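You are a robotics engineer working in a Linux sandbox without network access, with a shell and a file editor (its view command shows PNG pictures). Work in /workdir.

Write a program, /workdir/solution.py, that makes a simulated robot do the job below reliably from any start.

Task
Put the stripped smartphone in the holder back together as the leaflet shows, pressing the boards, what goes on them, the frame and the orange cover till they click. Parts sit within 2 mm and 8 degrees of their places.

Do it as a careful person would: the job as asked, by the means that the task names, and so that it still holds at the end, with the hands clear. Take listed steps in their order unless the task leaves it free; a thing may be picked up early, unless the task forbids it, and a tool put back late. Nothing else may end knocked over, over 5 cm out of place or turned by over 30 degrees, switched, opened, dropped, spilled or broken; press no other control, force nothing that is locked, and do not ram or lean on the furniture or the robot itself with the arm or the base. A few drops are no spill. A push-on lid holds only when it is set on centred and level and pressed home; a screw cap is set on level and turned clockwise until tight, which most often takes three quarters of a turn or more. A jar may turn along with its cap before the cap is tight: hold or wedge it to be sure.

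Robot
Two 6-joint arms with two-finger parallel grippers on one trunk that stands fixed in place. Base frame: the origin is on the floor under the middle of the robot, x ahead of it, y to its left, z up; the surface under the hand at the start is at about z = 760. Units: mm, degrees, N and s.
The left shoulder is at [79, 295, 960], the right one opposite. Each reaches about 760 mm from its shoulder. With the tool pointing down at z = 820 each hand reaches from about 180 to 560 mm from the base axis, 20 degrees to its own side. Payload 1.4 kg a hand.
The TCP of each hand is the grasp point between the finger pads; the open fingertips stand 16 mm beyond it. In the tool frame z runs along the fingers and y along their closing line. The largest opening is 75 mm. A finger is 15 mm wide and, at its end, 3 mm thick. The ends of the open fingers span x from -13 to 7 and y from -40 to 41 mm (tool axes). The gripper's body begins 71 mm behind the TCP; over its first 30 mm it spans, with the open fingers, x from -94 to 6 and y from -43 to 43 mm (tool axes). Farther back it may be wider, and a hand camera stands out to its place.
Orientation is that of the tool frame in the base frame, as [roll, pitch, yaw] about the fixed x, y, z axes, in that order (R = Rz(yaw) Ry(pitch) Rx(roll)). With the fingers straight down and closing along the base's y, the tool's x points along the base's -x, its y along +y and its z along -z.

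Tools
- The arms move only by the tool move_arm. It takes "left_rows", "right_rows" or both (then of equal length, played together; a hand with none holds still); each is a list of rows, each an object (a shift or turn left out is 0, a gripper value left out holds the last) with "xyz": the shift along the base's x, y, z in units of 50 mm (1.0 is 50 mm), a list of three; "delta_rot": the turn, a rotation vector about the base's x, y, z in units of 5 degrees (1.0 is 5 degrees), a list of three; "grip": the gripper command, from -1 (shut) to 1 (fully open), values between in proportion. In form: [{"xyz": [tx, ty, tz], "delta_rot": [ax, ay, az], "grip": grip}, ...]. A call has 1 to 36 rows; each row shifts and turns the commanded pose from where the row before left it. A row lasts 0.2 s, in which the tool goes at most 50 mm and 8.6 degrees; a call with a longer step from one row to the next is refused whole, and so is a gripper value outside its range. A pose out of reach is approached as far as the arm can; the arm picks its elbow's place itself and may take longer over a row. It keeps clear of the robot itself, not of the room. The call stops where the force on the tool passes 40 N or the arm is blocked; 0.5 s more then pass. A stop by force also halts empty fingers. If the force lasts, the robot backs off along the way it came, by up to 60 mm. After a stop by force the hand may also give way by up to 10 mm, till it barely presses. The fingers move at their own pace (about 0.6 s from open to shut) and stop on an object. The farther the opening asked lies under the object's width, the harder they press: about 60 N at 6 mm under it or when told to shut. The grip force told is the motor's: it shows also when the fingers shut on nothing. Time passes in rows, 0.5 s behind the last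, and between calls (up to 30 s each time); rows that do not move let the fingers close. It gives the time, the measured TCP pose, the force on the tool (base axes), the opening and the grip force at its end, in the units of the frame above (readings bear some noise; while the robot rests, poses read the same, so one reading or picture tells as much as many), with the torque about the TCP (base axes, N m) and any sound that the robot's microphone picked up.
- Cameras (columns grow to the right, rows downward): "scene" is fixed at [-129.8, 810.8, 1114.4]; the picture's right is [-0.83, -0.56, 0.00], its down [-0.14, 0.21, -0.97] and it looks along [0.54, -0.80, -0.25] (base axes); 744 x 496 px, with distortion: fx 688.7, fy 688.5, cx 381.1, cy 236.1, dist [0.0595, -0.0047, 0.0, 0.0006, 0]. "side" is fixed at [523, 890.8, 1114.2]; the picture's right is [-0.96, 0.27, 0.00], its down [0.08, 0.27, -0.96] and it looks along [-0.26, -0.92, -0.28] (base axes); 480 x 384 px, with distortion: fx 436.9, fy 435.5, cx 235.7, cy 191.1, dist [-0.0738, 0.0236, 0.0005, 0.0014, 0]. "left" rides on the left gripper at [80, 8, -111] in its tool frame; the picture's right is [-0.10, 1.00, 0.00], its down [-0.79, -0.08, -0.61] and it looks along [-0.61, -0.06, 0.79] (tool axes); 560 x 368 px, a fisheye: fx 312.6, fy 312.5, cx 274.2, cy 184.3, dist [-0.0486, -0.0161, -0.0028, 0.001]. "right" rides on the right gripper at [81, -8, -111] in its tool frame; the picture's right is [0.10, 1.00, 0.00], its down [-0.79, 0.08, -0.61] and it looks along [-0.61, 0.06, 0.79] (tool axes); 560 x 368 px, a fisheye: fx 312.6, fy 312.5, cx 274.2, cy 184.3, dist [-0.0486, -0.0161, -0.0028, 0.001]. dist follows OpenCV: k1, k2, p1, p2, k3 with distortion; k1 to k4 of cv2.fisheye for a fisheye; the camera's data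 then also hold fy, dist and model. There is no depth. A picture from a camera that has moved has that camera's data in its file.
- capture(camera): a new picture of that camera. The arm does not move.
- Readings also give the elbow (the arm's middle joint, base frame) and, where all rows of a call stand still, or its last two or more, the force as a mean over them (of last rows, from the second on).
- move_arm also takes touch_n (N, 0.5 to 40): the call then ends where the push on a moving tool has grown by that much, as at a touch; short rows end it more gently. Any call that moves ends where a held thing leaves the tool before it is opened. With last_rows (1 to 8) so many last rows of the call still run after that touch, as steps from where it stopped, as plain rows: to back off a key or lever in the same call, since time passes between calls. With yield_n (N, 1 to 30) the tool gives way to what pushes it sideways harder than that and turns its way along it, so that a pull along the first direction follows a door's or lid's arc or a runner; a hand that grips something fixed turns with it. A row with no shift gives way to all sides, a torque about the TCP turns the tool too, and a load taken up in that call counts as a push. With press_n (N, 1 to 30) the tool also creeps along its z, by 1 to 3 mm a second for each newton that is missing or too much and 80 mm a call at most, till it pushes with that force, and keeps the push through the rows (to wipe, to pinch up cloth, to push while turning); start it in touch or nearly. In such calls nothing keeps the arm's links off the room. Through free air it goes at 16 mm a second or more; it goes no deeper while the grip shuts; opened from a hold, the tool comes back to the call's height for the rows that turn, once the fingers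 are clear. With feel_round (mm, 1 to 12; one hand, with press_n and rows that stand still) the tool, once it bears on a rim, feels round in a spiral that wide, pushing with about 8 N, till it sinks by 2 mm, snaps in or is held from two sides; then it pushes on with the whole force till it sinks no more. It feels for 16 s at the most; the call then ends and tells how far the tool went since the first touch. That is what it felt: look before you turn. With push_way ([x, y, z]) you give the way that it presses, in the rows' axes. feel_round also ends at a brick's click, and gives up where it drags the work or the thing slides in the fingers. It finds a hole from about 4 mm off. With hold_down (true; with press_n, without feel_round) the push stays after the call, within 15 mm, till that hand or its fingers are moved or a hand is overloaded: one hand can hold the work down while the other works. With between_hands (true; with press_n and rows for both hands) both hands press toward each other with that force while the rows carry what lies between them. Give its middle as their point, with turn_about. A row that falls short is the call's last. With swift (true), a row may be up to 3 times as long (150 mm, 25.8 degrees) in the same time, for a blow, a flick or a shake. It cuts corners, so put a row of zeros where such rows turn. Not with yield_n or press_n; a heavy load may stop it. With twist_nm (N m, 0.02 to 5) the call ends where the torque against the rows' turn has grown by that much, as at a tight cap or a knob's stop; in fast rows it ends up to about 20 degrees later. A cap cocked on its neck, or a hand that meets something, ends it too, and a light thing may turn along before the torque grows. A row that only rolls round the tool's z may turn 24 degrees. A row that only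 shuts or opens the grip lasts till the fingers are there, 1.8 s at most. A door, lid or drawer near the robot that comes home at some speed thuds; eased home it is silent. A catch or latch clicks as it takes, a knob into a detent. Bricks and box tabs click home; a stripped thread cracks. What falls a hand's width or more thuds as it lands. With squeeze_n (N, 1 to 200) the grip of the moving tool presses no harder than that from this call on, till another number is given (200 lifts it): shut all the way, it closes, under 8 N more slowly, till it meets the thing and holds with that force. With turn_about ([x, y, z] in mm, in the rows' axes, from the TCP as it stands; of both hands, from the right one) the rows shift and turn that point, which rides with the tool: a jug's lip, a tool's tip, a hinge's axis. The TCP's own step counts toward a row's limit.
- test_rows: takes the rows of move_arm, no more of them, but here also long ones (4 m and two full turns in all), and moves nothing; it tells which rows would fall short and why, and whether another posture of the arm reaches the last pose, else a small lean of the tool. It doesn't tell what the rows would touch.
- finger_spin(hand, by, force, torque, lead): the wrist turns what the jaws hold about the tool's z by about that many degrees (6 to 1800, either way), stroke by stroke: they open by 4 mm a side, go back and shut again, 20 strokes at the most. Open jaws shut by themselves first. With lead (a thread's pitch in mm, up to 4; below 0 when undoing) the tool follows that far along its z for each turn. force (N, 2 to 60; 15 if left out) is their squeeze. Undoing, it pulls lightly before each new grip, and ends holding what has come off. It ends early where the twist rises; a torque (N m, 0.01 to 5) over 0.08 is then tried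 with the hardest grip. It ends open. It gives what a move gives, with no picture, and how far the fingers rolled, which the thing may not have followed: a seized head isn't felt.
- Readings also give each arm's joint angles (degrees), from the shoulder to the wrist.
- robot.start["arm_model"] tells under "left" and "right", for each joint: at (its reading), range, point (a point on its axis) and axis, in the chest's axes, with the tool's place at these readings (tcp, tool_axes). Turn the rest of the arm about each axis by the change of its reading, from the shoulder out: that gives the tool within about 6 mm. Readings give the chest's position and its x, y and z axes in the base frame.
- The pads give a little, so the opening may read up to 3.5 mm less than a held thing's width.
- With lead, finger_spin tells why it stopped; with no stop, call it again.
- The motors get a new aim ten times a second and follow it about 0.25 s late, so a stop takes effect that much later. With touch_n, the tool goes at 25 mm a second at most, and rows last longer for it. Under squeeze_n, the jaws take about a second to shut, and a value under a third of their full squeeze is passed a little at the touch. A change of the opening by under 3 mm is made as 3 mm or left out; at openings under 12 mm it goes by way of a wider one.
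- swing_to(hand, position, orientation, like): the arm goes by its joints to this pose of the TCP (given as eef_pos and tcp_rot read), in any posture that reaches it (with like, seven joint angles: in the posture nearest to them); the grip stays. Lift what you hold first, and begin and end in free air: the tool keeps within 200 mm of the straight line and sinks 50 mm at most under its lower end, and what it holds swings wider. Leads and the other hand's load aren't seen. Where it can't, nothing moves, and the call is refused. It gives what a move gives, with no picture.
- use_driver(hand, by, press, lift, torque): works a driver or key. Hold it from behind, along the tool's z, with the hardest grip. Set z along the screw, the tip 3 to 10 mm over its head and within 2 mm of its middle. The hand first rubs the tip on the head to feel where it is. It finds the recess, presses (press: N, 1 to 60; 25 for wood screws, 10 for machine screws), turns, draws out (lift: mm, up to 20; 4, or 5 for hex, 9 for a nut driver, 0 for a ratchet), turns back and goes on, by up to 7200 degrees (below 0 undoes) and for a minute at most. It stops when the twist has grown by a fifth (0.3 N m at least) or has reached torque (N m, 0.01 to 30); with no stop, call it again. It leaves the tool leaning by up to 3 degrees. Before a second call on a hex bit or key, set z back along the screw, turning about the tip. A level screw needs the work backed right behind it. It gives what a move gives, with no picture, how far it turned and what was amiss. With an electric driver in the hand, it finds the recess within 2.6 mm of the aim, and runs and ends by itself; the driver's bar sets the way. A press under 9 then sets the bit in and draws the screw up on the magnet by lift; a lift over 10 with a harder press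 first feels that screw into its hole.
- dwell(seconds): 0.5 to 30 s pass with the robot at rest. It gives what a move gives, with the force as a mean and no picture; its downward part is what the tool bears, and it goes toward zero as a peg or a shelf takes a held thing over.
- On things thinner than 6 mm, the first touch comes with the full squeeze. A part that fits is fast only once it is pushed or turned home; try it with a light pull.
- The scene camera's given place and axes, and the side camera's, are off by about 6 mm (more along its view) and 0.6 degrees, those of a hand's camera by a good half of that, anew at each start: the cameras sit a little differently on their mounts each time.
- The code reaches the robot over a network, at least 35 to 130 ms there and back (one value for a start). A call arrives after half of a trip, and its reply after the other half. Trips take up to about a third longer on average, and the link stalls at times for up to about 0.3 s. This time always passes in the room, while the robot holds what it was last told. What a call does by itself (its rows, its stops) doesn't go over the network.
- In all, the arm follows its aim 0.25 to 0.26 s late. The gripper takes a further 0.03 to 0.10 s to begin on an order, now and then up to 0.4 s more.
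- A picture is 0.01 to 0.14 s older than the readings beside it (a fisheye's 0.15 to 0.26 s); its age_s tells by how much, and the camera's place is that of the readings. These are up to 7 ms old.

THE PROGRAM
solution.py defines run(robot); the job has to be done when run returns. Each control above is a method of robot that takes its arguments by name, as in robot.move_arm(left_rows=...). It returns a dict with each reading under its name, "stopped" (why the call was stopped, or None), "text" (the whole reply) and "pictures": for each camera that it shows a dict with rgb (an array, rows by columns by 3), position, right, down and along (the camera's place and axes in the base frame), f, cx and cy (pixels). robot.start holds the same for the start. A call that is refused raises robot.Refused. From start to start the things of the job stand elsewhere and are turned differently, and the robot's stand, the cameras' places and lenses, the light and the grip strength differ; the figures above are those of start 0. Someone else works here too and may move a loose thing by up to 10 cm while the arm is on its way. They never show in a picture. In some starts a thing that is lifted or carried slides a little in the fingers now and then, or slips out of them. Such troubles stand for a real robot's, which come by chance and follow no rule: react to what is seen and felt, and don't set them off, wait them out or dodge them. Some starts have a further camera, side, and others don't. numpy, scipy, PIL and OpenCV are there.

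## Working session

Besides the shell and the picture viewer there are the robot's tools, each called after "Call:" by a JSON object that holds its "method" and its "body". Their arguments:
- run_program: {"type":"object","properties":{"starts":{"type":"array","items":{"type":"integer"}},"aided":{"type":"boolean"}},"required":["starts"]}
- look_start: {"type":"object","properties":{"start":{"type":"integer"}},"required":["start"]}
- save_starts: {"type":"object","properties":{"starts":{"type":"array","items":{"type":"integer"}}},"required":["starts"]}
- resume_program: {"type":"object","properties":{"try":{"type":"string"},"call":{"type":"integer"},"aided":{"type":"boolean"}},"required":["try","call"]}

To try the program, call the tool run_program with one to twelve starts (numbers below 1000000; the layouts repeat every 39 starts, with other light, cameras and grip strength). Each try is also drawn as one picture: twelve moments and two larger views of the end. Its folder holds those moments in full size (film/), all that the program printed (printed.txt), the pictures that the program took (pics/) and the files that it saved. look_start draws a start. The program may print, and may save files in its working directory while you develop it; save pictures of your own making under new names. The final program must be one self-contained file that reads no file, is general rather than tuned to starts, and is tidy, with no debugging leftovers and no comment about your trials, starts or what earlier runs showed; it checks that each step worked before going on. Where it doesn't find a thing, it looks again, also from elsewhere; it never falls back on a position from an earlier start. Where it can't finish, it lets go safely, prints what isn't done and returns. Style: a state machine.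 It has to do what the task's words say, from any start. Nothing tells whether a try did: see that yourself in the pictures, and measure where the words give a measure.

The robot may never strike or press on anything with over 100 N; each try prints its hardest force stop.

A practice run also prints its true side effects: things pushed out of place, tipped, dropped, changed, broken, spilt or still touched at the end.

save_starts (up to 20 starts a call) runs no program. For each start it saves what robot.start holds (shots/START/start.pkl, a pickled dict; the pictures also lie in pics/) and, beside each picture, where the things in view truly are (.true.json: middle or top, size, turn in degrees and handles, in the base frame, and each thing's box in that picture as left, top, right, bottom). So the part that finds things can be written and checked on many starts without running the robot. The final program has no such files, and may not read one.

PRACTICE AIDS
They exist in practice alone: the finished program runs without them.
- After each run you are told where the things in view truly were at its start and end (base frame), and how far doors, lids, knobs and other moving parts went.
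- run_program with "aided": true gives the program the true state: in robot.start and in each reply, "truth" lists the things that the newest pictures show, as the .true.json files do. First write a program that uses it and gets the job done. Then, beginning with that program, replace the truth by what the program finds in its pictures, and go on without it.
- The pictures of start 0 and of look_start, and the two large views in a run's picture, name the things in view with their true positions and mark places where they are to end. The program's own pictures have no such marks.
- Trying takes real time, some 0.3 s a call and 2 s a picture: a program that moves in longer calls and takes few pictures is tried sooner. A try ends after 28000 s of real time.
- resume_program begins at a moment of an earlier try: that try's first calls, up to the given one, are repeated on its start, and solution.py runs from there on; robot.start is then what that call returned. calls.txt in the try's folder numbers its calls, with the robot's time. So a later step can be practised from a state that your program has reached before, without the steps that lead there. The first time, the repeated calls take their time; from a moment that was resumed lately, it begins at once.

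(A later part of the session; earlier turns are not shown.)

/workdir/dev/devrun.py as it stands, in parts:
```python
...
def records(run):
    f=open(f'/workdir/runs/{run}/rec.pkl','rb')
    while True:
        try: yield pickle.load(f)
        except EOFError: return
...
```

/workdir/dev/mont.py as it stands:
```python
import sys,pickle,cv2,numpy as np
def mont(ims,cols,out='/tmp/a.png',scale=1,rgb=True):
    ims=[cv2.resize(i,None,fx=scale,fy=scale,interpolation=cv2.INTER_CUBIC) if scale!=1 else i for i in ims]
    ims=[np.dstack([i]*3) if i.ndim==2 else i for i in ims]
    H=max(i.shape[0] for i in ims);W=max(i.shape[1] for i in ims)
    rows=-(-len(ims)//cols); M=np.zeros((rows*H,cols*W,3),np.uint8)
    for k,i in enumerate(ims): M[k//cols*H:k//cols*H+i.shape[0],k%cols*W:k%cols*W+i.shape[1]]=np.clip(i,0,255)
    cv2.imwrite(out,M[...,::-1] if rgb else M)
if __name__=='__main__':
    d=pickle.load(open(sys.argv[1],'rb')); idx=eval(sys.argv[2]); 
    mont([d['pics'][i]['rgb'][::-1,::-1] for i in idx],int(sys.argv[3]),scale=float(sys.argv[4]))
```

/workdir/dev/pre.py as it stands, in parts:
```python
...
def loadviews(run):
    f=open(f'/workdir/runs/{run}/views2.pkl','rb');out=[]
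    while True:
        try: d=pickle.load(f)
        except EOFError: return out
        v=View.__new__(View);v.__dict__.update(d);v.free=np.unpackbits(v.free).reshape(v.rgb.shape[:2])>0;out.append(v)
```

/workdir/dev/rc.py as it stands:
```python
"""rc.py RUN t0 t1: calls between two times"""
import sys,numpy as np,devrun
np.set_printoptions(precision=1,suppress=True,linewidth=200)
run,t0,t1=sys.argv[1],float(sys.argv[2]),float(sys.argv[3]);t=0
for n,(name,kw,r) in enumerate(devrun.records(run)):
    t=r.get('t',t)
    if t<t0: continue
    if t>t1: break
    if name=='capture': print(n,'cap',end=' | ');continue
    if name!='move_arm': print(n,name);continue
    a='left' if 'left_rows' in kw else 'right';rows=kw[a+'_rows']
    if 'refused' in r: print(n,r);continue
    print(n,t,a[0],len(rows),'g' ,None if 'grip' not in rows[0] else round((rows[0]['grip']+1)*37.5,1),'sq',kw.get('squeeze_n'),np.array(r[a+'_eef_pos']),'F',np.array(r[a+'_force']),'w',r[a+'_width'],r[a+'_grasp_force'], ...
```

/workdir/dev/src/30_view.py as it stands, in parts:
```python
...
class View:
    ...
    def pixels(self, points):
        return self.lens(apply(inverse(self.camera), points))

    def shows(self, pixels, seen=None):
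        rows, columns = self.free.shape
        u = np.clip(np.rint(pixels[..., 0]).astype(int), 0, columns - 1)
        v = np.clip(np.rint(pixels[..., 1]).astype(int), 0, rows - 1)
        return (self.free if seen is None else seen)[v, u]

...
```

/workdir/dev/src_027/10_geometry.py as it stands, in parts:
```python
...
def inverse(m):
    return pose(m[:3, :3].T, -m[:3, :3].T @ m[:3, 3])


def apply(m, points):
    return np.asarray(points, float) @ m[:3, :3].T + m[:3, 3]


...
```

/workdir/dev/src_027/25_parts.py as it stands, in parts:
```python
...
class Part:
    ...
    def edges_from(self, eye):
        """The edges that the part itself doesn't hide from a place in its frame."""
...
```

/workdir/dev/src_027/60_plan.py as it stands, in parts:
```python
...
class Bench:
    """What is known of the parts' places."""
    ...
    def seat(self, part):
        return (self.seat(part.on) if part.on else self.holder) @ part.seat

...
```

View /workdir/runs/027_start117/film.png

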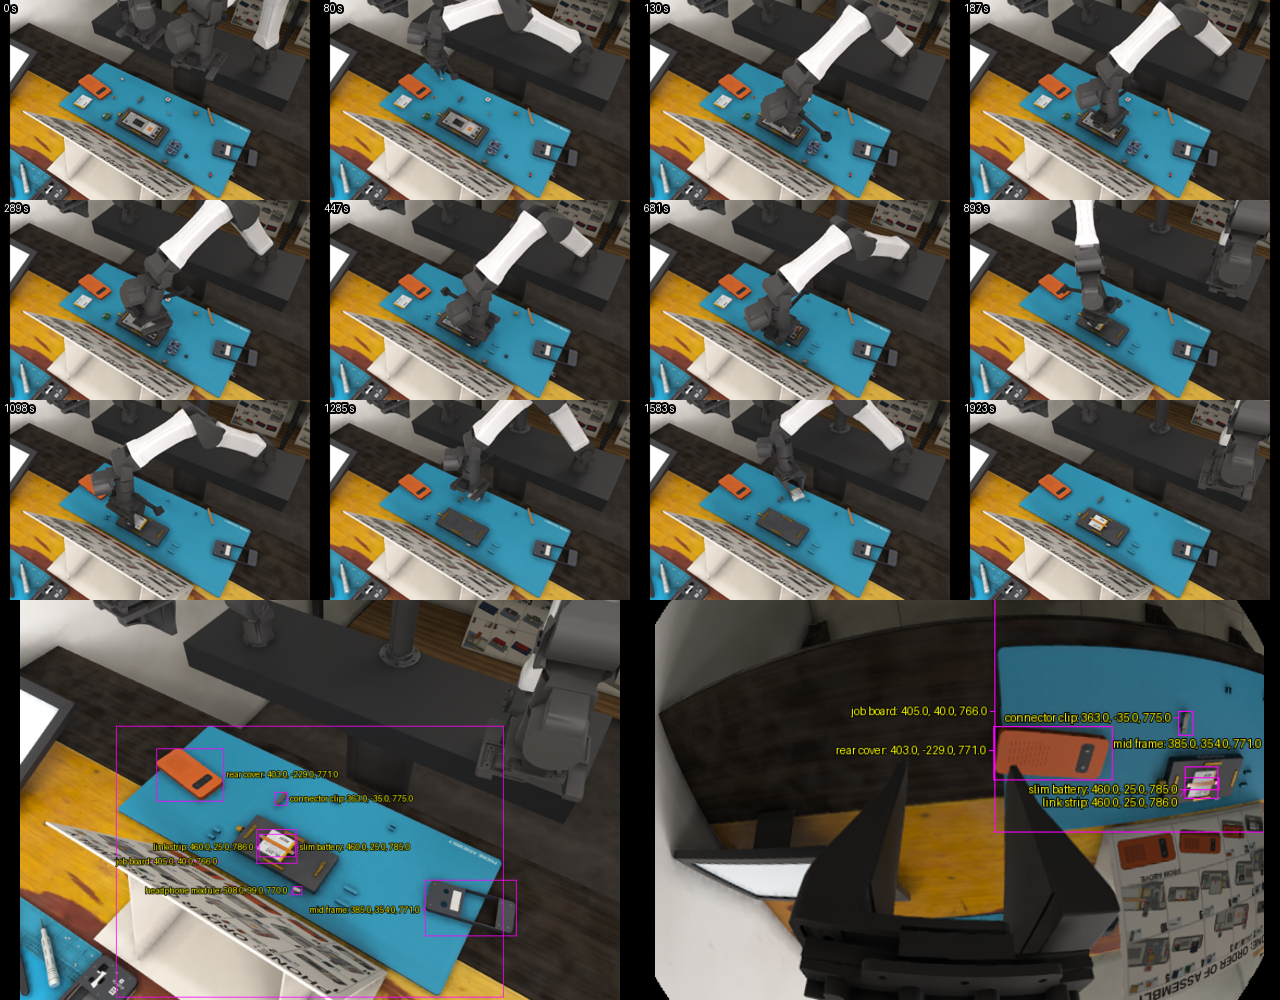

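```bash
cd /workdir/dev; python - <<'E'
import devrun,numpy as np,glob,os
np.set_printoptions(precision=1,suppress=True,linewidth=200)
for run in sorted(glob.glob('/workdir/runs/027*')):
    run=os.path.basename(run);R=[(n,kw,r) for n,(name,kw,r) in enumerate(devrun.records(run)) if name=='move_arm' and 'refused' not in r]
    out=[]
    for i,(n,kw,r) in enumerate(R):
        if kw.get('squeeze_n')==2:
            a='left' if 'left_rows' in kw else 'right';P=lambda j:np.array(R[j][2][a+'_eef_pos'])
            j=i-1
            while j>i-4 and R[j][2][a+'_force'][2]>10: j-=1
            out.append(f"{r['t']:.0f}{a[0]} {P(i+1)-P(j)} w{R[i+2][2][a+'_width']-R[i-1][2][a+'_width']:.1f}/{R[i+2][2][a+'_grasp_force']:.0f}")
    print(run[9:],' | '.join(out))
E
for s in 131 132 129 121; do python - <<E
import devrun
print($s,[(round(r['t']),r['heard']) for name,kw,r in devrun.records('027_start$s') if r.get('heard')])
E
done
```

```text
117 388r [ 1.1 -0.6 -0.1] w5.4/0 | 450l [-1.  -0.3 -0.6] w4.0/0 | 679l [ 0.  -1.  -0.1] w4.0/0 | 787l [-0.5 -1.  -1.6] w4.0/0 | 835l [ 5.2 -4.1  6. ] w3.6/0
121 362r [ 2.  -0.3  0. ] w2.8/0 | 417l [ 0.  -0.8 -0.3] w3.9/0 | 639l [-0.9 -0.2 -1.2] w3.8/0
129 410r [-0.2  0.7 -0.8] w6.0/0 | 486l [ 0.5  0.3 -1.2] w9.8/12
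130 397l [ 0.4 -0.9 -0.9] w4.2/1 | 451l [-0.1 -0.2 -0.5] w4.5/0
131 508r [-2.2 -0.1  0.1] w6.8/0 | 588l [ 0.3  0.1 -2. ] w4.0/0 | 812r [ 0.2  0.2 -0.1] w4.0/0 | 865r [ 0.2  0.  -1.2] w3.9/0 | 994r [ 0.   0.  -0.2] w3.6/0 | 1158r [-0.1 -0.2 -1.5] w3.7/0
132 548r [ 0.2  0.7 -0.2] w2.7/0 | 604l [-0.2  0.1 -0.7] w4.2/0 | 994l [-0.8 -0.9 -1.1] w3.8/0
135 869r [ 0.1 -0.5 -0.2] w4.8/0 | 1843l [ 0.1  0.3 -0.5] w4.0/0 | 1914l [-0.1  0.4 -0.9] w3.6/0
137 438r [-1.   0.9  1.2] w1.9/0 | 501l [ 0.7 -0.6 -0.7] w4.0/0 | 709l [ 0.1 -0.8 -1.3] w4.4/4 | 766l [ 0.6 -0.5 -2.2] w4.0/0 | 861r [ 1.1 -0.2 -0.7] w3.8/0 | 1028l [-1.8  0.  -2.1] w4.9/1 | 1072l [-0.6 -0.3 -1.2] w3.6/0 | 1414l [-0.5 -1.6 -3.3] w5.3/2 | 1656r [ 0.5 -0.7 -4.9] w4.1/0
141 825r [ 0.7 -0.3 -0.1] w3.6/0 | 908l [ 1.1 -0.2  0.4] w3.7/0 | 1143l [ 0.5  0.8 -0.4] w3.6/0 | 1294l [-0.6 -0.4 -3.6] w4.0/0 | 1358l [-0.7 -1.6 -1.2] w3.8/0 | 1410l [ 0.  -0.2 -0.9] w3.6/0 | 1725l [-0.4  0.2 -0.6] w4.8/0 | 1765l [ 0.6  1.4 -1.4] w3.6/0 | 1852l [ 0.8  0.6 -4.9] w4.7/0 | 1912r [ 0.6 -1.2 -5.4] w4.1/1
143 377r [0.1 0.7 0.2] w4.7/0 | 431l [-0.4 -0.6 -1.6] w3.7/0 | 663l [-0.5 -0.2 -0.8] w4.0/0 | 982l [ 0.4  0.4 -1.7] w3.9/0 | 1030l [ 0.5 -0.1 -2.7] w5.8/11 | 1197l [-0.3 -0.3 -1.6] w3.5/0
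146 720l [ 0.7 -0.8  0.1] w3.6/0
155 
131 [(507, 'snap'), (587, 'snap'), (659, 'snap'), (741, 'snap'), (812, 'snap'), (864, 'snap'), (993, 'snap'), (1121, 'snap'), (1157, 'snap')]
132 [(547, 'snap'), (603, 'snap'), (681, 'snap'), (743, 'snap'), (992, 'snap'), (996, 'pop')]
129 [(408, 'snap'), (484, 'snap'), (500, 'thud')]
121 [(361, 'snap'), (416, 'snap'), (497, 'snap'), (578, 'snap'), (638, 'snap'), (641, 'pop')]
```

```bash
cd /workdir/dev; python - <<'E'
import devrun,numpy as np
np.set_printoptions(precision=1,suppress=True,linewidth=200)
for n,(name,kw,r) in enumerate(devrun.records('027_start117')):
    if 612<=n<=629 and name=='move_arm':
        rows=kw['left_rows'];print(n,np.sum([x['xyz'] for x in rows],0)*50,np.sum([x['delta_rot'] for x in rows],0)*5,r['left_eef_pos'],r['left_tcp_rot'],r['left_joint angles'])
    if n in(625,626): print(r['text'][:600])
E
python rc.py 027_start129 478 502; lg=./lg; ./lg 027_start129 "== PLAN logic" 22
```

```text
612 [ 0.7 -0.7  0.1] [-0.2 -0.3 -0.2] [447.1, -21.2, 813.4] [171.6, 14.8, 87.2] [41.5, 50.2, 0.0, 70.7, 43.3, 83.9, -49.4]
613 [-0.1 -0.  -6.2] [ 0.  0. -0.] [448.1, -21.5, 812.5] [171.3, 15.1, 87.2] [41.4, 50.1, 0.0, 71.1, 42.5, 83.9, -49.4]
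615 [-7.   5.3 -9.7] [1.1 1.9 0.1] [447.5, -21.5, 811.2] [171.3, 15.1, 87.2] [41.4, 50.1, 0.0, 71.5, 42.1, 83.9, -49.3]
616 [-13.2   2.   -4. ] [ 0.7  2.8 -0.1] [445.9, -23.0, 811.3] [171.5, 15.3, 87.1] [41.6, 50.0, 0.0, 71.5, 42.2, 83.6, -49.3]
617 [-5.8  0.9 -1.6] [ 0.3  1.2 -0.1] [444.9, -22.8, 811.0] [171.7, 15.2, 87.1] [41.6, 50.0, 0.0, 71.5, 42.3, 83.6, -49.3]
618 [-5.8  0.9 -1.5] [ 0.3  1.2 -0. ] [440.8, -21.7, 809.1] [172.6, 15.3, 87.2] [41.7, 49.8, 0.0, 72.3, 42.4, 83.0, -49.2]
619 [ 8.7 11.   0.2] [ 2.  -1.6  0.7] [442.4, -17.9, 809.4] [172.5, 14.7, 87.5] [41.3, 49.8, 0.0, 72.2, 42.9, 83.4, -49.3]
620 [-0.1  1.3 -0.2] [0.2 0.1 0.1] [442.4, -17.9, 809.4] [172.5, 14.7, 87.5] [41.4, 49.8, 0.0, 72.1, 42.9, 83.5, -49.3]
622 [-1.7  2.  -7.3] [4.4 6.7 0. ] [443.1, -18.3, 807.5] [178.0, 10.8, 88.6] [41.2, 57.5, 0.0, 57.5, 56.4, 83.0, -49.5]
623 [ 19.2 -18.6   5.1] [-4.2 -4.5 -0.7] [445.8, -20.2, 808.0] [177.5, 11.1, 88.5] [41.2, 57.9, 0.0, 56.8, 56.3, 83.1, -49.5]
625 [-31.1  22.5 -60.9] [ 5.   7.6 -0. ] [443.9, -20.9, 802.7] [178.1, 11.1, 88.5] [41.3, 58.4, 0.0, 57.0, 56.0, 82.8, -49.5]
t: 834.2
left_eef_pos: [443.9, -20.9, 802.7]
left_tcp_rot: [178.1, 11.1, 88.5]
left_force: [-2.8, 1.3, 19.5]
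left_ft_torque: [0.01, 0.08, 0.02]
left_width: 10.7
left_grasp_force: 41.6
left_joint angles: [41.3, 58.4, 0.0, 57.0, 56.0, 82.8, -49.5]
left_elbow: [244.0, 138.1, 1098.0]
right_eef_pos: [271.8, -339.7, 1002.6]
right_tcp_rot: [179.6, 0.6, 169.6]
right_force: [0.1, -0.3, 0.4]
right_ft_torque: [0.01, 0.01, -0.03]
right_width: 9.4
right_grasp_force: 0.1
right_joint angles: [-10.8, -3.2, 0.0, 102.4, 80.2, 89.6, -0.4]
right_elbow: [64.8, -300.9, 1224.0]
left joints allow a turn about the too
626 [0. 0. 0.] [0. 0. 0.] [443.8, -20.9, 802.6] [178.1, 11.1, 88.5] [41.3, 58.5, 0.0, 56.9, 56.0, 82.8, -49.5]
t: 835.0
left_eef_pos: [443.8, -20.9, 802.6]
left_tcp_rot: [178.1, 11.1, 88.5]
left_force: [-3.2, 2.7, 20.4]
left_mean force: [-3.53, 2.42, 20.2]
left_ft_torque: [0.03, 0.01, 0.0]
left_width: 11.3
left_grasp_force: 6.6
left_joint angles: [41.3, 58.5, 0.0, 56.9, 56.0, 82.8, -49.5]
left_elbow: [244.0, 138.1, 1098.0]
right_eef_pos: [271.8, -339.7, 1002.6]
right_tcp_rot: [179.6, 0.6, 169.6]
right_force: [-0.4, 0.4, -0.6]
right_mean force: [0.03, -0.34, 0.24]
right_ft_torque: [0.01, 0.02, 0.01]
right_width: 9.4
right_grasp_force: 0.0
right_joint angles: [-10.8, -3.2, 0.0, 102.4, 80.2, 89.6, -0.4]
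r
627 [ 37.5 -26.9  76.9] [-6.2 -9.4  0.1] [451.0, -24.3, 814.0] [176.8, 11.7, 88.4] [41.2, 58.3, 0.0, 54.6, 57.1, 83.1, -49.5]
628 [0. 0. 0.] [0. 0. 0.] [450.9, -24.3, 813.9] [176.8, 11.7, 88.4] [41.2, 58.3, 0.0, 54.6, 57.1, 83.1, -49.5]
629 [ 3.3 -3.2 27.7] [-0.4 -1.   0.1] [451.0, -23.9, 832.5] [176.6, 11.7, 88.4] [41.2, 57.3, 0.0, 52.4, 60.2, 83.2, -49.5]
319 478.3 l 3 g None sq None [553.5  18.2 807.4] F [-3.   0.1  6.1] w 48.8 41.0  
320 479.5 l 3 g None sq None [555.2  15.7 807.7] F [-1.   1.9  7.5] w 48.8 40.5  
321 cap | 322 482.0 l 6 g None sq None [554.6  15.3 810.2] F [-2.7  1.2  2.2] w 48.8 41.2 stopped in row 6 (left hand): the arm was blocked; the commanded pose is now the measured one 
323 484.2 l 9 g None sq None [554.4  15.3 808.8] F [-9.3  2.   1.6] w 48.8 41.0 stopped in row 9 (left hand): the arm was blocked; the commanded pose is now the measured one snap
324 485.5 l 1 g None sq 2 [555.1  15.3 808.8] F [2.1 0.  3.5] w 49.3 5.9  
325 487.0 l 2 g None sq None [554.9  15.6 807.6] F [-2.3  2.3  4.6] w 49.6 5.5  
326 488.7 l 2 g 52.5 sq 10 [554.8  16.6 803.5] F [-0.2  1.   2.3] w 58.6 12.4  
327 490.9 l 8 g None sq None [554.7  16.6 805.4] F [ 2.9 -0.1 -1.6] w 58.6 12.9  
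328 498.2 l 26 g 25.1 sq None [398.2   0.9 800.2] F [-1.3  1.2 -0.3] w 41.3 0.1 stopped in row 25 (left hand): the held thing left the tool; the commanded pose is now the measured one 
329 500.0 l 6 g 25.1 sq None [403.7  -2.8 822.4] F [ 1.1 -2.1  0.4] w 26.2 0.0  thud
330 cap | == PLAN logic board t 414.8
 hold ('left', 0, 90, -3) -3.7 (0, 0.1) False
== PICK logic board t 414.8
 spot 0.7 [0. 0. 0. 0. 0. -0.58]
 near share 0.54 like 0.40 [0.04 0.16 0. 0. -0. 0.06]
 near share 0.53 like 0.37 [-0.01 0.25 0. 0. -0. 0.53]
 at grasp 7 [0.33 0.78 0.48 -0.4 -0.05 0.42] [6.05 68.42 50.85 56.12 60.12 92.86]
 held share 0.45 like 0.11 [0.19 -0.1 0.71 -0.75 -0. 0.14]
 shut -1.0 out 2.02 3.0
== INSERT logic board t 450.6
 q [17.21 66.39 49.88 53.27 61.02 105.66]
 held share 0.47 like 0.15 [0.02 -0.34 0.57 -0.83 -0.36 0.12]
 landed 6 [0.15 -0.16 3.65] -> [0.89 -2.04 2.77] yaw 0.1
 dragged 0 [-1.61 -1.31 -0.36 1.3 3.7 ]
 dragged 1 [-1.72 -1.2 -0.58 1.07 3.71]
 cornered [-1. 1.] [-0.09 0.19 1.88] yaw -0.1
 level [0.4 -0.24 3.24 -0.8 -0.47 -0.06]
 pressed [-2.7 1.2 2.2] False [-2.07 -2.43 2.4 ]
 pressed [-9.3 2. 1.6] True [-2.35 -2.24 0.96]
 opened 8.6
== CHECK logic board t 490.9
== PLAN sim reader t 490.9
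```

```bash
cd /workdir/dev; ./lg 027_start132 "== PICK wide" 400 | grep -n "==\|check\|pressed\|opened\|hold\|shut\|missed" | sed -n '14,200p' | grep -v "PLAN" | cut -c1-90 | awk '{$1="";printf "%s;",$0} /==/{printf "\n"}' | cut -c1-200 | head -70; cat over.py | head -30
```

```text
 LAY_DOWN wide camera t 931.8; opened 6.7; hold ('left', 1, 0, 0) -4.7 (0, 0) False; PICK wide camera t 946.6; shut -1.3 out 1.98 2.8; INSERT wide camera t 963.0; pressed [-0.3 0.2 21.4] True [1.59 -1
"""over.py RUN partprefix [indices] [-p]: overlays of fitted part edges on the kept views"""
from pre import *
from mont import mont
def draw(v,part,p,k=5,half=None,plain=False,label=None):
    c=v.pixels(apply(p,part.middle));half=half or int(max(30,part.radius*2.6))
    M=np.array([[k,0,k*(half-c[0])],[0,k,k*(half-c[1])]],float)
    im=cv2.warpAffine(v.rgb,M,(int(2*half*k),)*2,flags=cv2.INTER_CUBIC);im=np.clip(im*1.3,0,255).astype(np.uint8)
    if not plain:
        E=part.edges_from(apply(inverse(p),v.camera[:3,3]));px=v.pixels(apply(p,E[:,:3]));ok=v.shows(px)
        sight=unit(apply(inverse(p),v.camera[:3,3])-E[:,:3]);ok&=((sight*E[:,12:15]).sum(1)>.03)|((sight*E[:,15:18]).sum(1)>.03)
        for u in px[ok]@M[:,:2].T+M[:,2]: cv2.circle(im,tuple(int(round(x)) for x in u),1,(0,255,0),-1)
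    for ax,col in((np.array([0,part.half[1]+4,part.height]),(255,0,255)),):
        u=v.pixels(apply(p,ax))@M[:,:2].T+M[:,2];cv2.circle(im,tuple(int(x) for x in u),3,col,-1)
    im=im[::-1,::-1].copy();cv2.putText(im,str(label or v.n),(3,14),0,.5,(255,255,0),1)
    return im
if __name__=='__main__':
    plain='-p' in sys.argv;A=[a for a in sys.argv if a!='-p'];ims=[]
    for run in A[1].split(','):
        part=[p for p in make_parts() if p.name.startswith(A[2])][0]
        V=[v for v in loadviews(run) if v.tag[1]==part.name and hasattr(v,'part')]
        idx=eval(A[3]) if len(A)>3 else range(len(V))
        ims+=[draw(V[i],part,V[i].part,5 if part.radius<20 else 2.5 if part.radius<50 else 1.5,plain=plain) for i in idx if i<len(V)]
    mont(ims,max(1,1800//ims[0].shape[1]))
```

```bash
cd /workdir/dev; python - <<'E'
from over import *
V=loadviews('027_start132')
print([(v.n,v.tag[1][:4]) for v in V if v.tag[1] and v.tag[1].startswith(('wide','main'))])
E
python over.py 027_start132 wide 'list(range(3,27))'
```

```text
[(454, 'wide'), (458, 'wide'), (460, 'wide'), (462, 'wide'), (465, 'wide'), (470, 'wide'), (475, 'wide'), (489, 'wide'), (494, 'wide'), (502, 'wide'), (510, 'wide'), (513, 'wide'), (517, 'wide'), (524, 'wide'), (532, 'wide'), (536, 'wide'), (540, 'wide'), (553, 'wide'), (557, 'wide'), (561, 'wide'), (573, 'wide'), (576, 'wide'), (583, 'wide'), (586, 'wide'), (589, 'wide'), (592, 'wide'), (596, 'wide'), (598, 'wide'), (601, 'wide'), (611, 'wide'), (614, 'wide'), (617, 'wide'), (619, 'wide'), (622, 'wide'), (624, 'wide'), (627, 'wide'), (641, 'wide'), (644, 'wide'), (651, 'wide'), (653, 'wide'), (655, 'wide'), (663, 'wide'), (665, 'wide'), (667, 'wide'), (680, 'wide'), (682, 'wide'), (684, 'wide'), (692, 'wide'), (694, 'wide'), (696, 'wide'), (705, 'wide'),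 (707, 'wide'), (709, 'wide'), (712, 'wide'), (715, 'wide'), (717, 'wide'), (720, 'wide'), (724, 'wide'), (734, 'wide'), (747, 'wide'), (750, 'wide'), (761, 'wide'), (771, 'wide'), (782, 'wide'), (785, 'wide'), (792, 'wide'), (794, 'wide'), (796, 'wide'), (805, 'wide'), (807, 'wide'), (809, 'wide'), (820, 'wide'), (822, 'wide'), (824, 'wide'), (831, 'wide'), (833, 'wide'), (835, 'wide'), (845, 'wide'), (847, 'wide'), (849, 'wide'), (852, 'wide'), (862, 'wide'), (864, 'wide'), (867, 'wide'), (870, 'wide'), (877, 'wide'), (886, 'wide'), (889, 'wide'), (898, 'wide'), (906, 'wide'), (916, 'wide'), (919, 'wide'), (926, 'wide'), (928, 'wide'), (930, 'wide'), (939, 'wide'), (941, 'wide'), (943, 'wide'), (953, 'wide'), (955, 'wide'), (957, 'wide'), (968, 'wide'), (970, 'wide'), (972, 'wide'), (983, 'wide'), (985, 'wide'), (987, 'wide'), (990, 'wide'), (993, 'wide'), (995, 'wide'), (998, 'wide'), (1005, 'wide'), (1012, 'wide'), (1025, 'wide'), (1031, 'wide'), (1041, 'wide'), (1045, 'wide'), (1048, 'wide'), (1063, 'wide'), (1066, 'wide'), (1077, 'wide'), (1091, 'wide'), (1103, 'wide'), (1115, 'wide'), (1125, 'wide'), (1127, 'wide'), (1129, 'wide'), (1131, 'wide'), (1134, 'main'), (1137, 'main'), (1147, 'main'), (1149, 'main'), (1152, 'main'), (1156, 'main'), (1159, 'main'), (1164, 'main'), (1175, 'main'), (1178, 'main'), (1183, 'main'), (1187, 'main'), (1195, 'main'), (1199, 'main'), (1204, 'main'), (1212, 'main'), (1219, 'main'), (1230, 'main'), (1233, 'main'), (1242, 'main'), (1245, 'main'), (1265, 'main'), (1267, 'main'), (1269, 'main'), (1271, 'main'), (1297, 'main'), (1297, 'main'), (1297, 'main'), (1297, 'main'), (1297, 'main'), (1297, 'main'), (1297, 'main'), (1297, 'main'), (1297, 'main'), (1297, 'main'), (1297, 'main'), (1297, 'main'), (1299, 'main'), (1301, 'main'), (1303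, 'main'), (1328, 'main'), (1328, 'main'), (1328, 'main'), (1328, 'main'), (1328, 'main'), (1328, 'main'), (1328, 'main'), (1328, 'main'), (1328, 'main'), (1328, 'main'), (1328, 'main'), (1328, 'main')]
```

View /tmp/a.png

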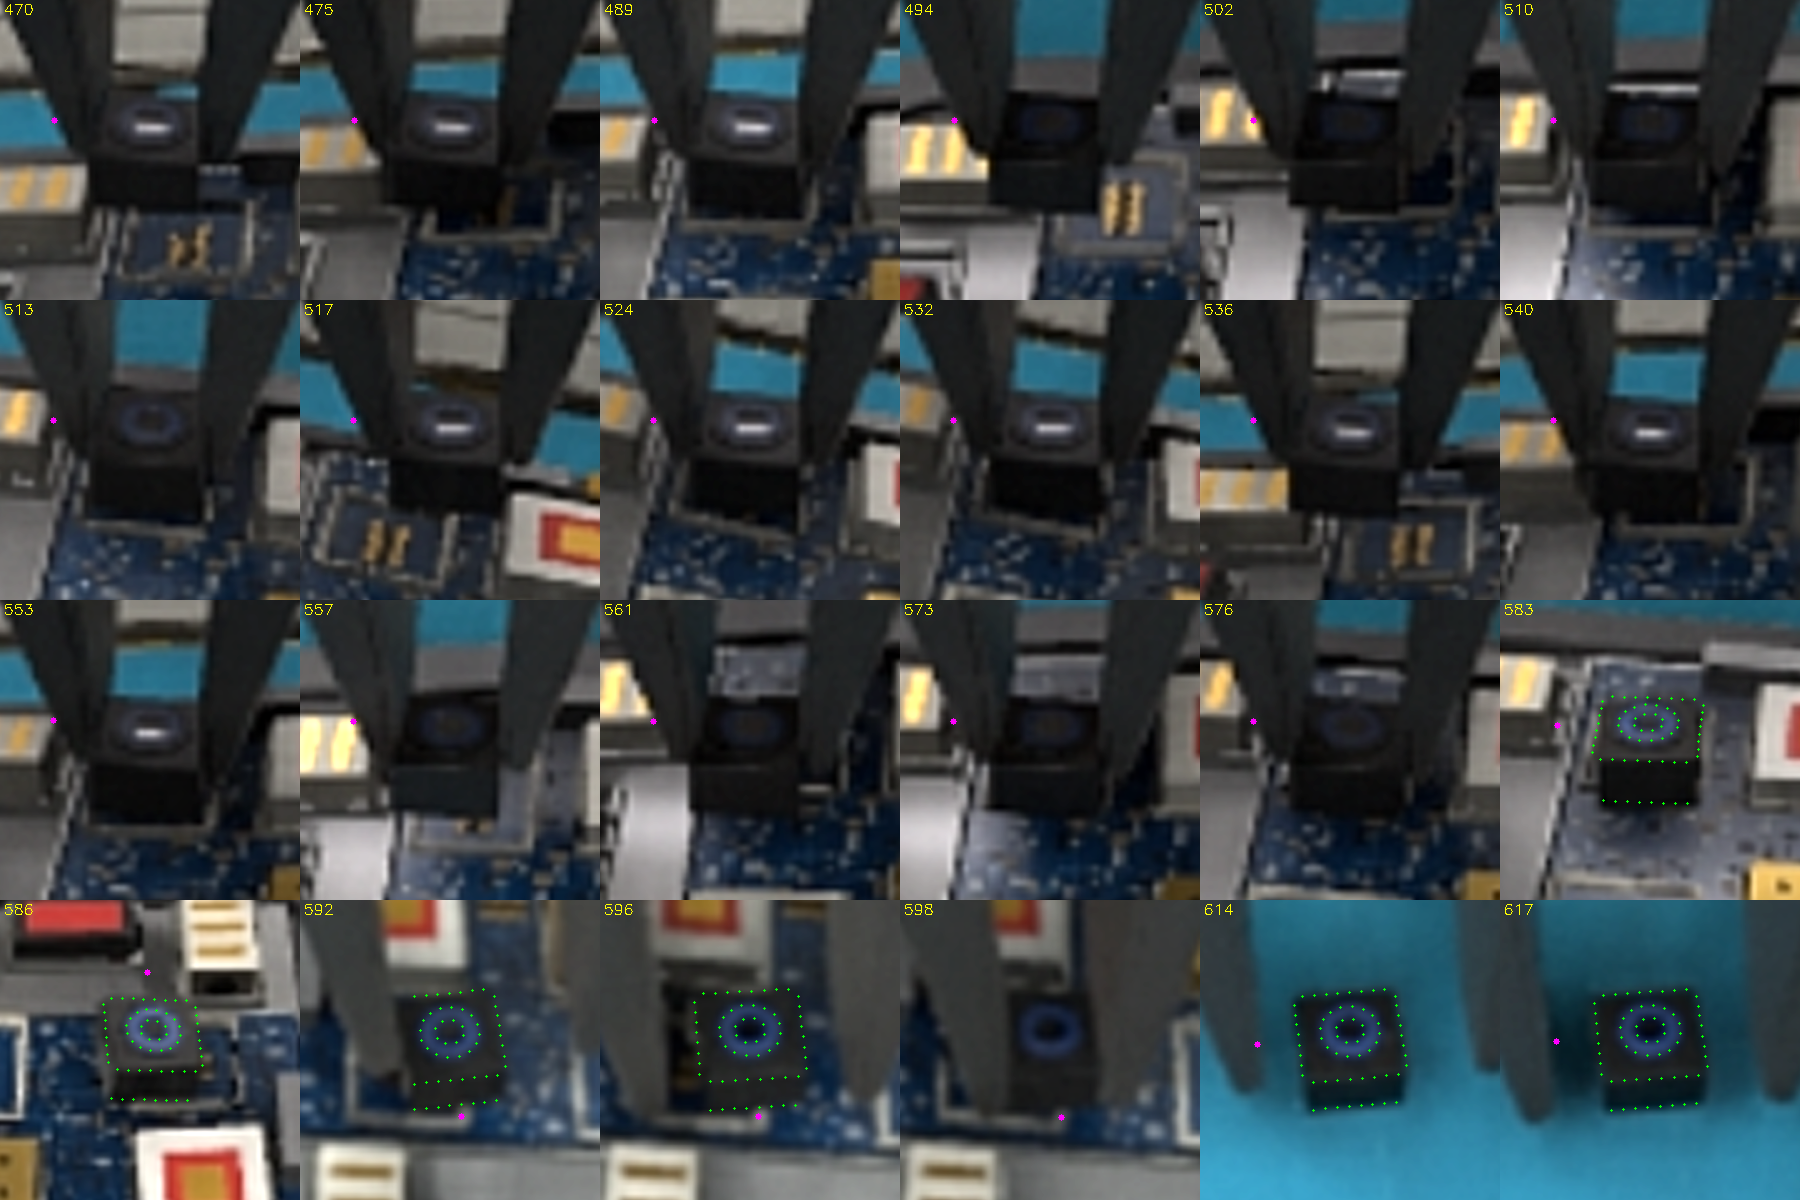

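```bash
cd /workdir/dev; cat > bv.py <<'E'
"""bv.py RUN n n ...: views with the bench's edges (red) and the boards at their seats (green)"""
from over import *
A=sys.argv[1:];ims=[];B=Bench();k=2.4
for a in A:
    if 'start' in a: V=loadviews(a);continue
    v=[v for v in V if v.n>=int(a)][0]
    im=cv2.resize(np.clip(v.rgb*1.3,0,255).astype(np.uint8),None,fx=k,fy=k,interpolation=cv2.INTER_CUBIC)
    for E,col in [(BENCH_EDGES[:,:3],(255,0,0))]+[(apply(B.seat(p),p.edges_from(apply(inverse(B.seat(p)),v.eye))[:,:3]),(0,255,0)) for p in B.parts if 'board' in p.name]:
        px=v.pixels(E)
        for u in (px[v.shows(px)]+.5)*k-.5: cv2.circle(im,tuple(int(round(x)) for x in u),1,col,-1)
    im=im[int(10*k):int(290*k),int(90*k):int(460*k)][::-1,::-1].copy();cv2.putText(im,f'{v.n} {v.fit.matched:.0f} {v.fit.share:.2f}',(3,18),0,.6,(255,255,0),2);ims.append(im)
mont(ims,2)
E
python bv.py 027_start132 465 489 583 586
```

```text
Traceback (most recent call last):
  File "/workdir/dev/bv.py", line 11, in <module>
    im=im[int(10*k):int(290*k),int(90*k):int(460*k)][::-1,::-1].copy();cv2.putText(im,f'{v.n} {v.fit.matched:.0f} {v.fit.share:.2f}',(3,18),0,.6,(255,255,0),2);ims.append(im)
                                                                                               ^^^^^
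AttributeError: 'View' object has no attribute 'fit'
```

View /tmp/a.png

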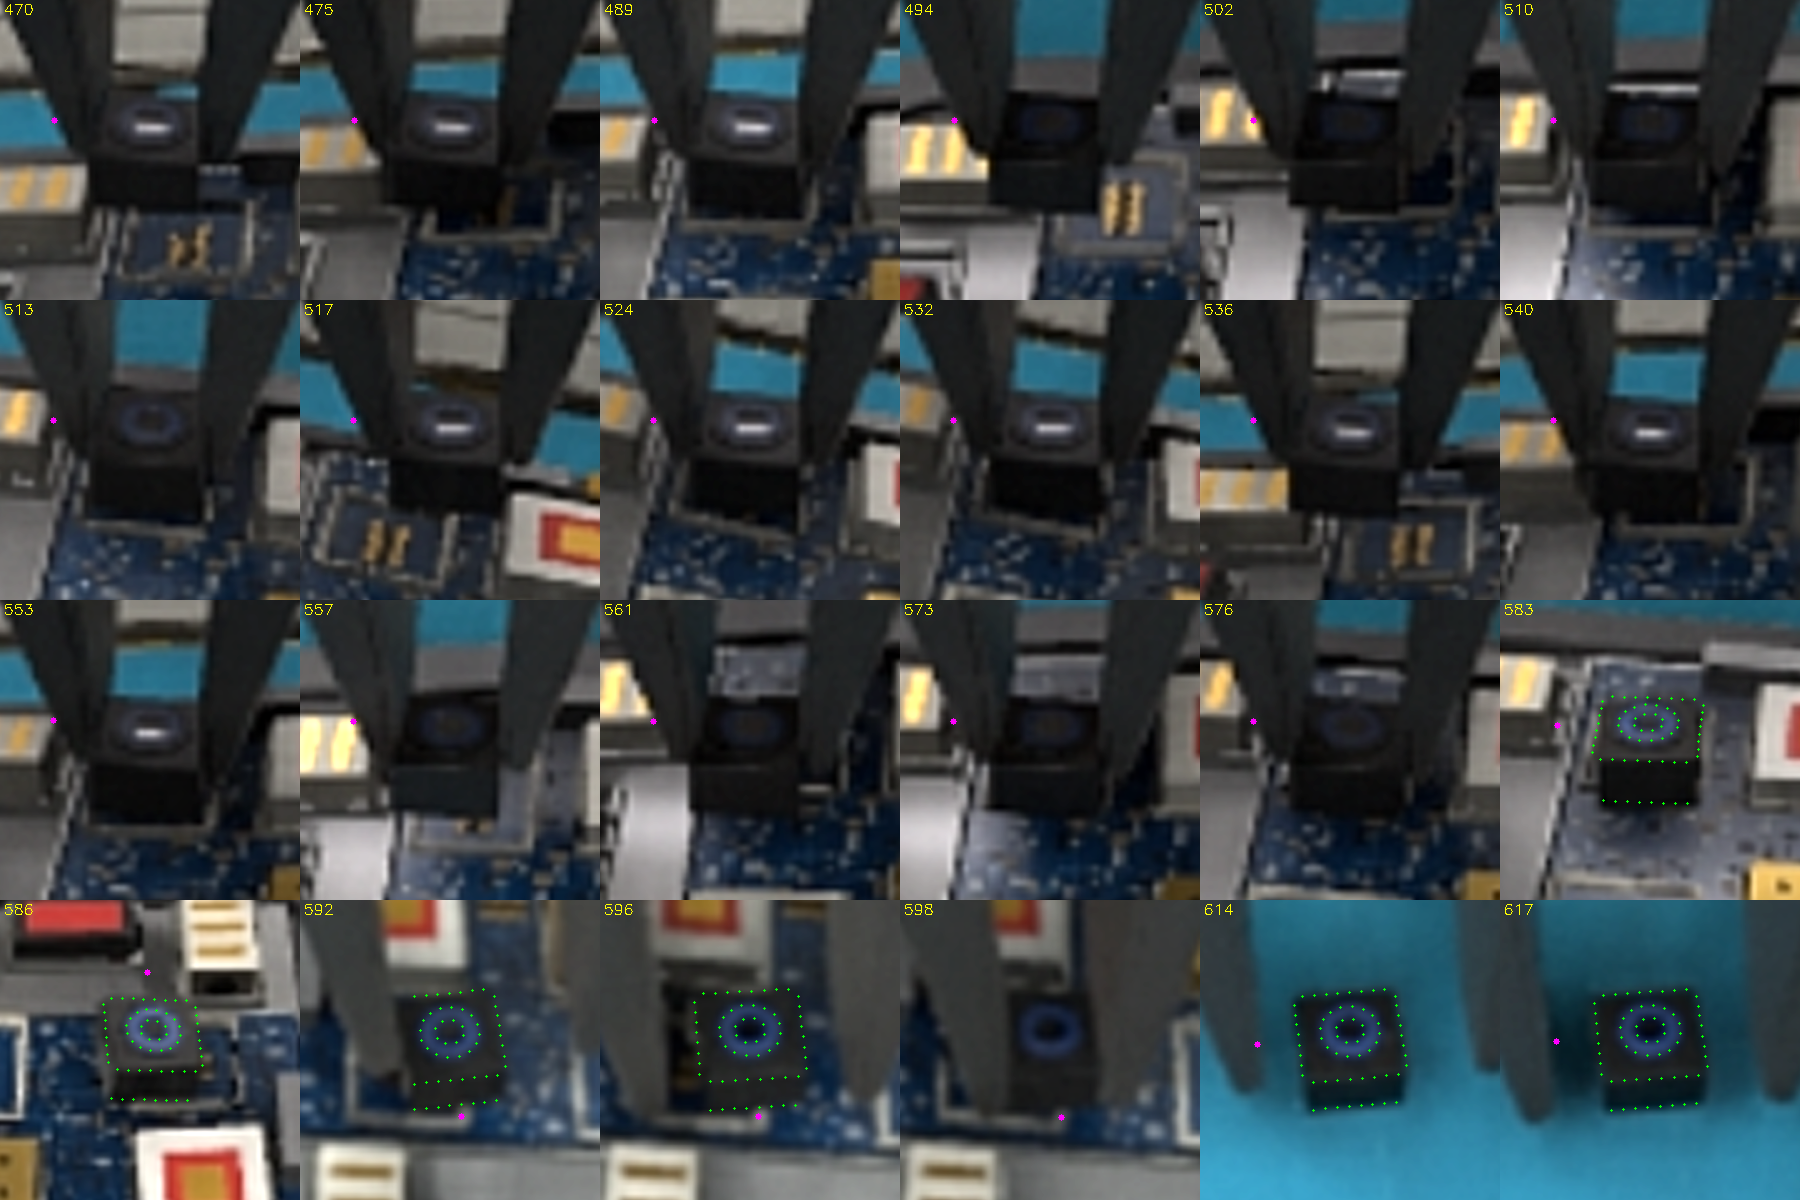

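```bash
cd /workdir/dev; sed -i "s/f'{v.n} {v.fit.matched:.0f} {v.fit.share:.2f}'/str(v.n)/" bv.py; rm /tmp/a.png; python bv.py 027_start132 465 489 583 586; cat pre.py | head -40
```

```text
import sys; sys.path.insert(0,'/workdir/dev')
import devrun,pickle,time
from truth import truth
S=devrun.load(); globals().update({k:v for k,v in S.__dict__.items() if not k.startswith('__')})
np.set_printoptions(precision=2,suppress=True,linewidth=200)
_f={}
def P(*a):
    if 'log' not in _f: _f['log']=open('log.txt','w')
    print(*[round(x,2) if isinstance(x,float) else x for x in a],file=_f['log'],flush=True)
def tw(m): return to_twist(m)*[1,1,1,57.3,57.3,57.3]
OUT=[]
def flush(n=0):
    if 'v' not in _f: _f['v']=open('views2.pkl','wb')
    while len(OUT)>n: v=OUT.pop(0);pickle.dump({k:x for k,x in v.__dict__.items() if k not in('tints','fit','free')}|{'free':np.packbits(v.free),'share':v.fit.share,'matched':v.fit.matched},_f['v'])
    _f['v'].flush()
def keep(v,job):
    v.tag=(job.arm.name,job.part and job.part.name);v.n=getattr(v,'n',job.robot.n);v.held=job.held if job.arm.gripped else None;v.mount=job.arm.mount;OUT.append(v);flush(3)
    if v.fit.share<.45: P('  (bench share',v.fit.share,v.fit.matched,'call',v.n,')')
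S.log,S.keep,S.tw,S.time,S.DEV_CHECK=P,keep,tw,time,False
def loadviews(run):
    f=open(f'/workdir/runs/{run}/views2.pkl','rb');out=[]
    while True:
        try: d=pickle.load(f)
        except EOFError: return out
        v=View.__new__(View);v.__dict__.update(d);v.free=np.unpackbits(v.free).reshape(v.rgb.shape[:2])>0;out.append(v)
```

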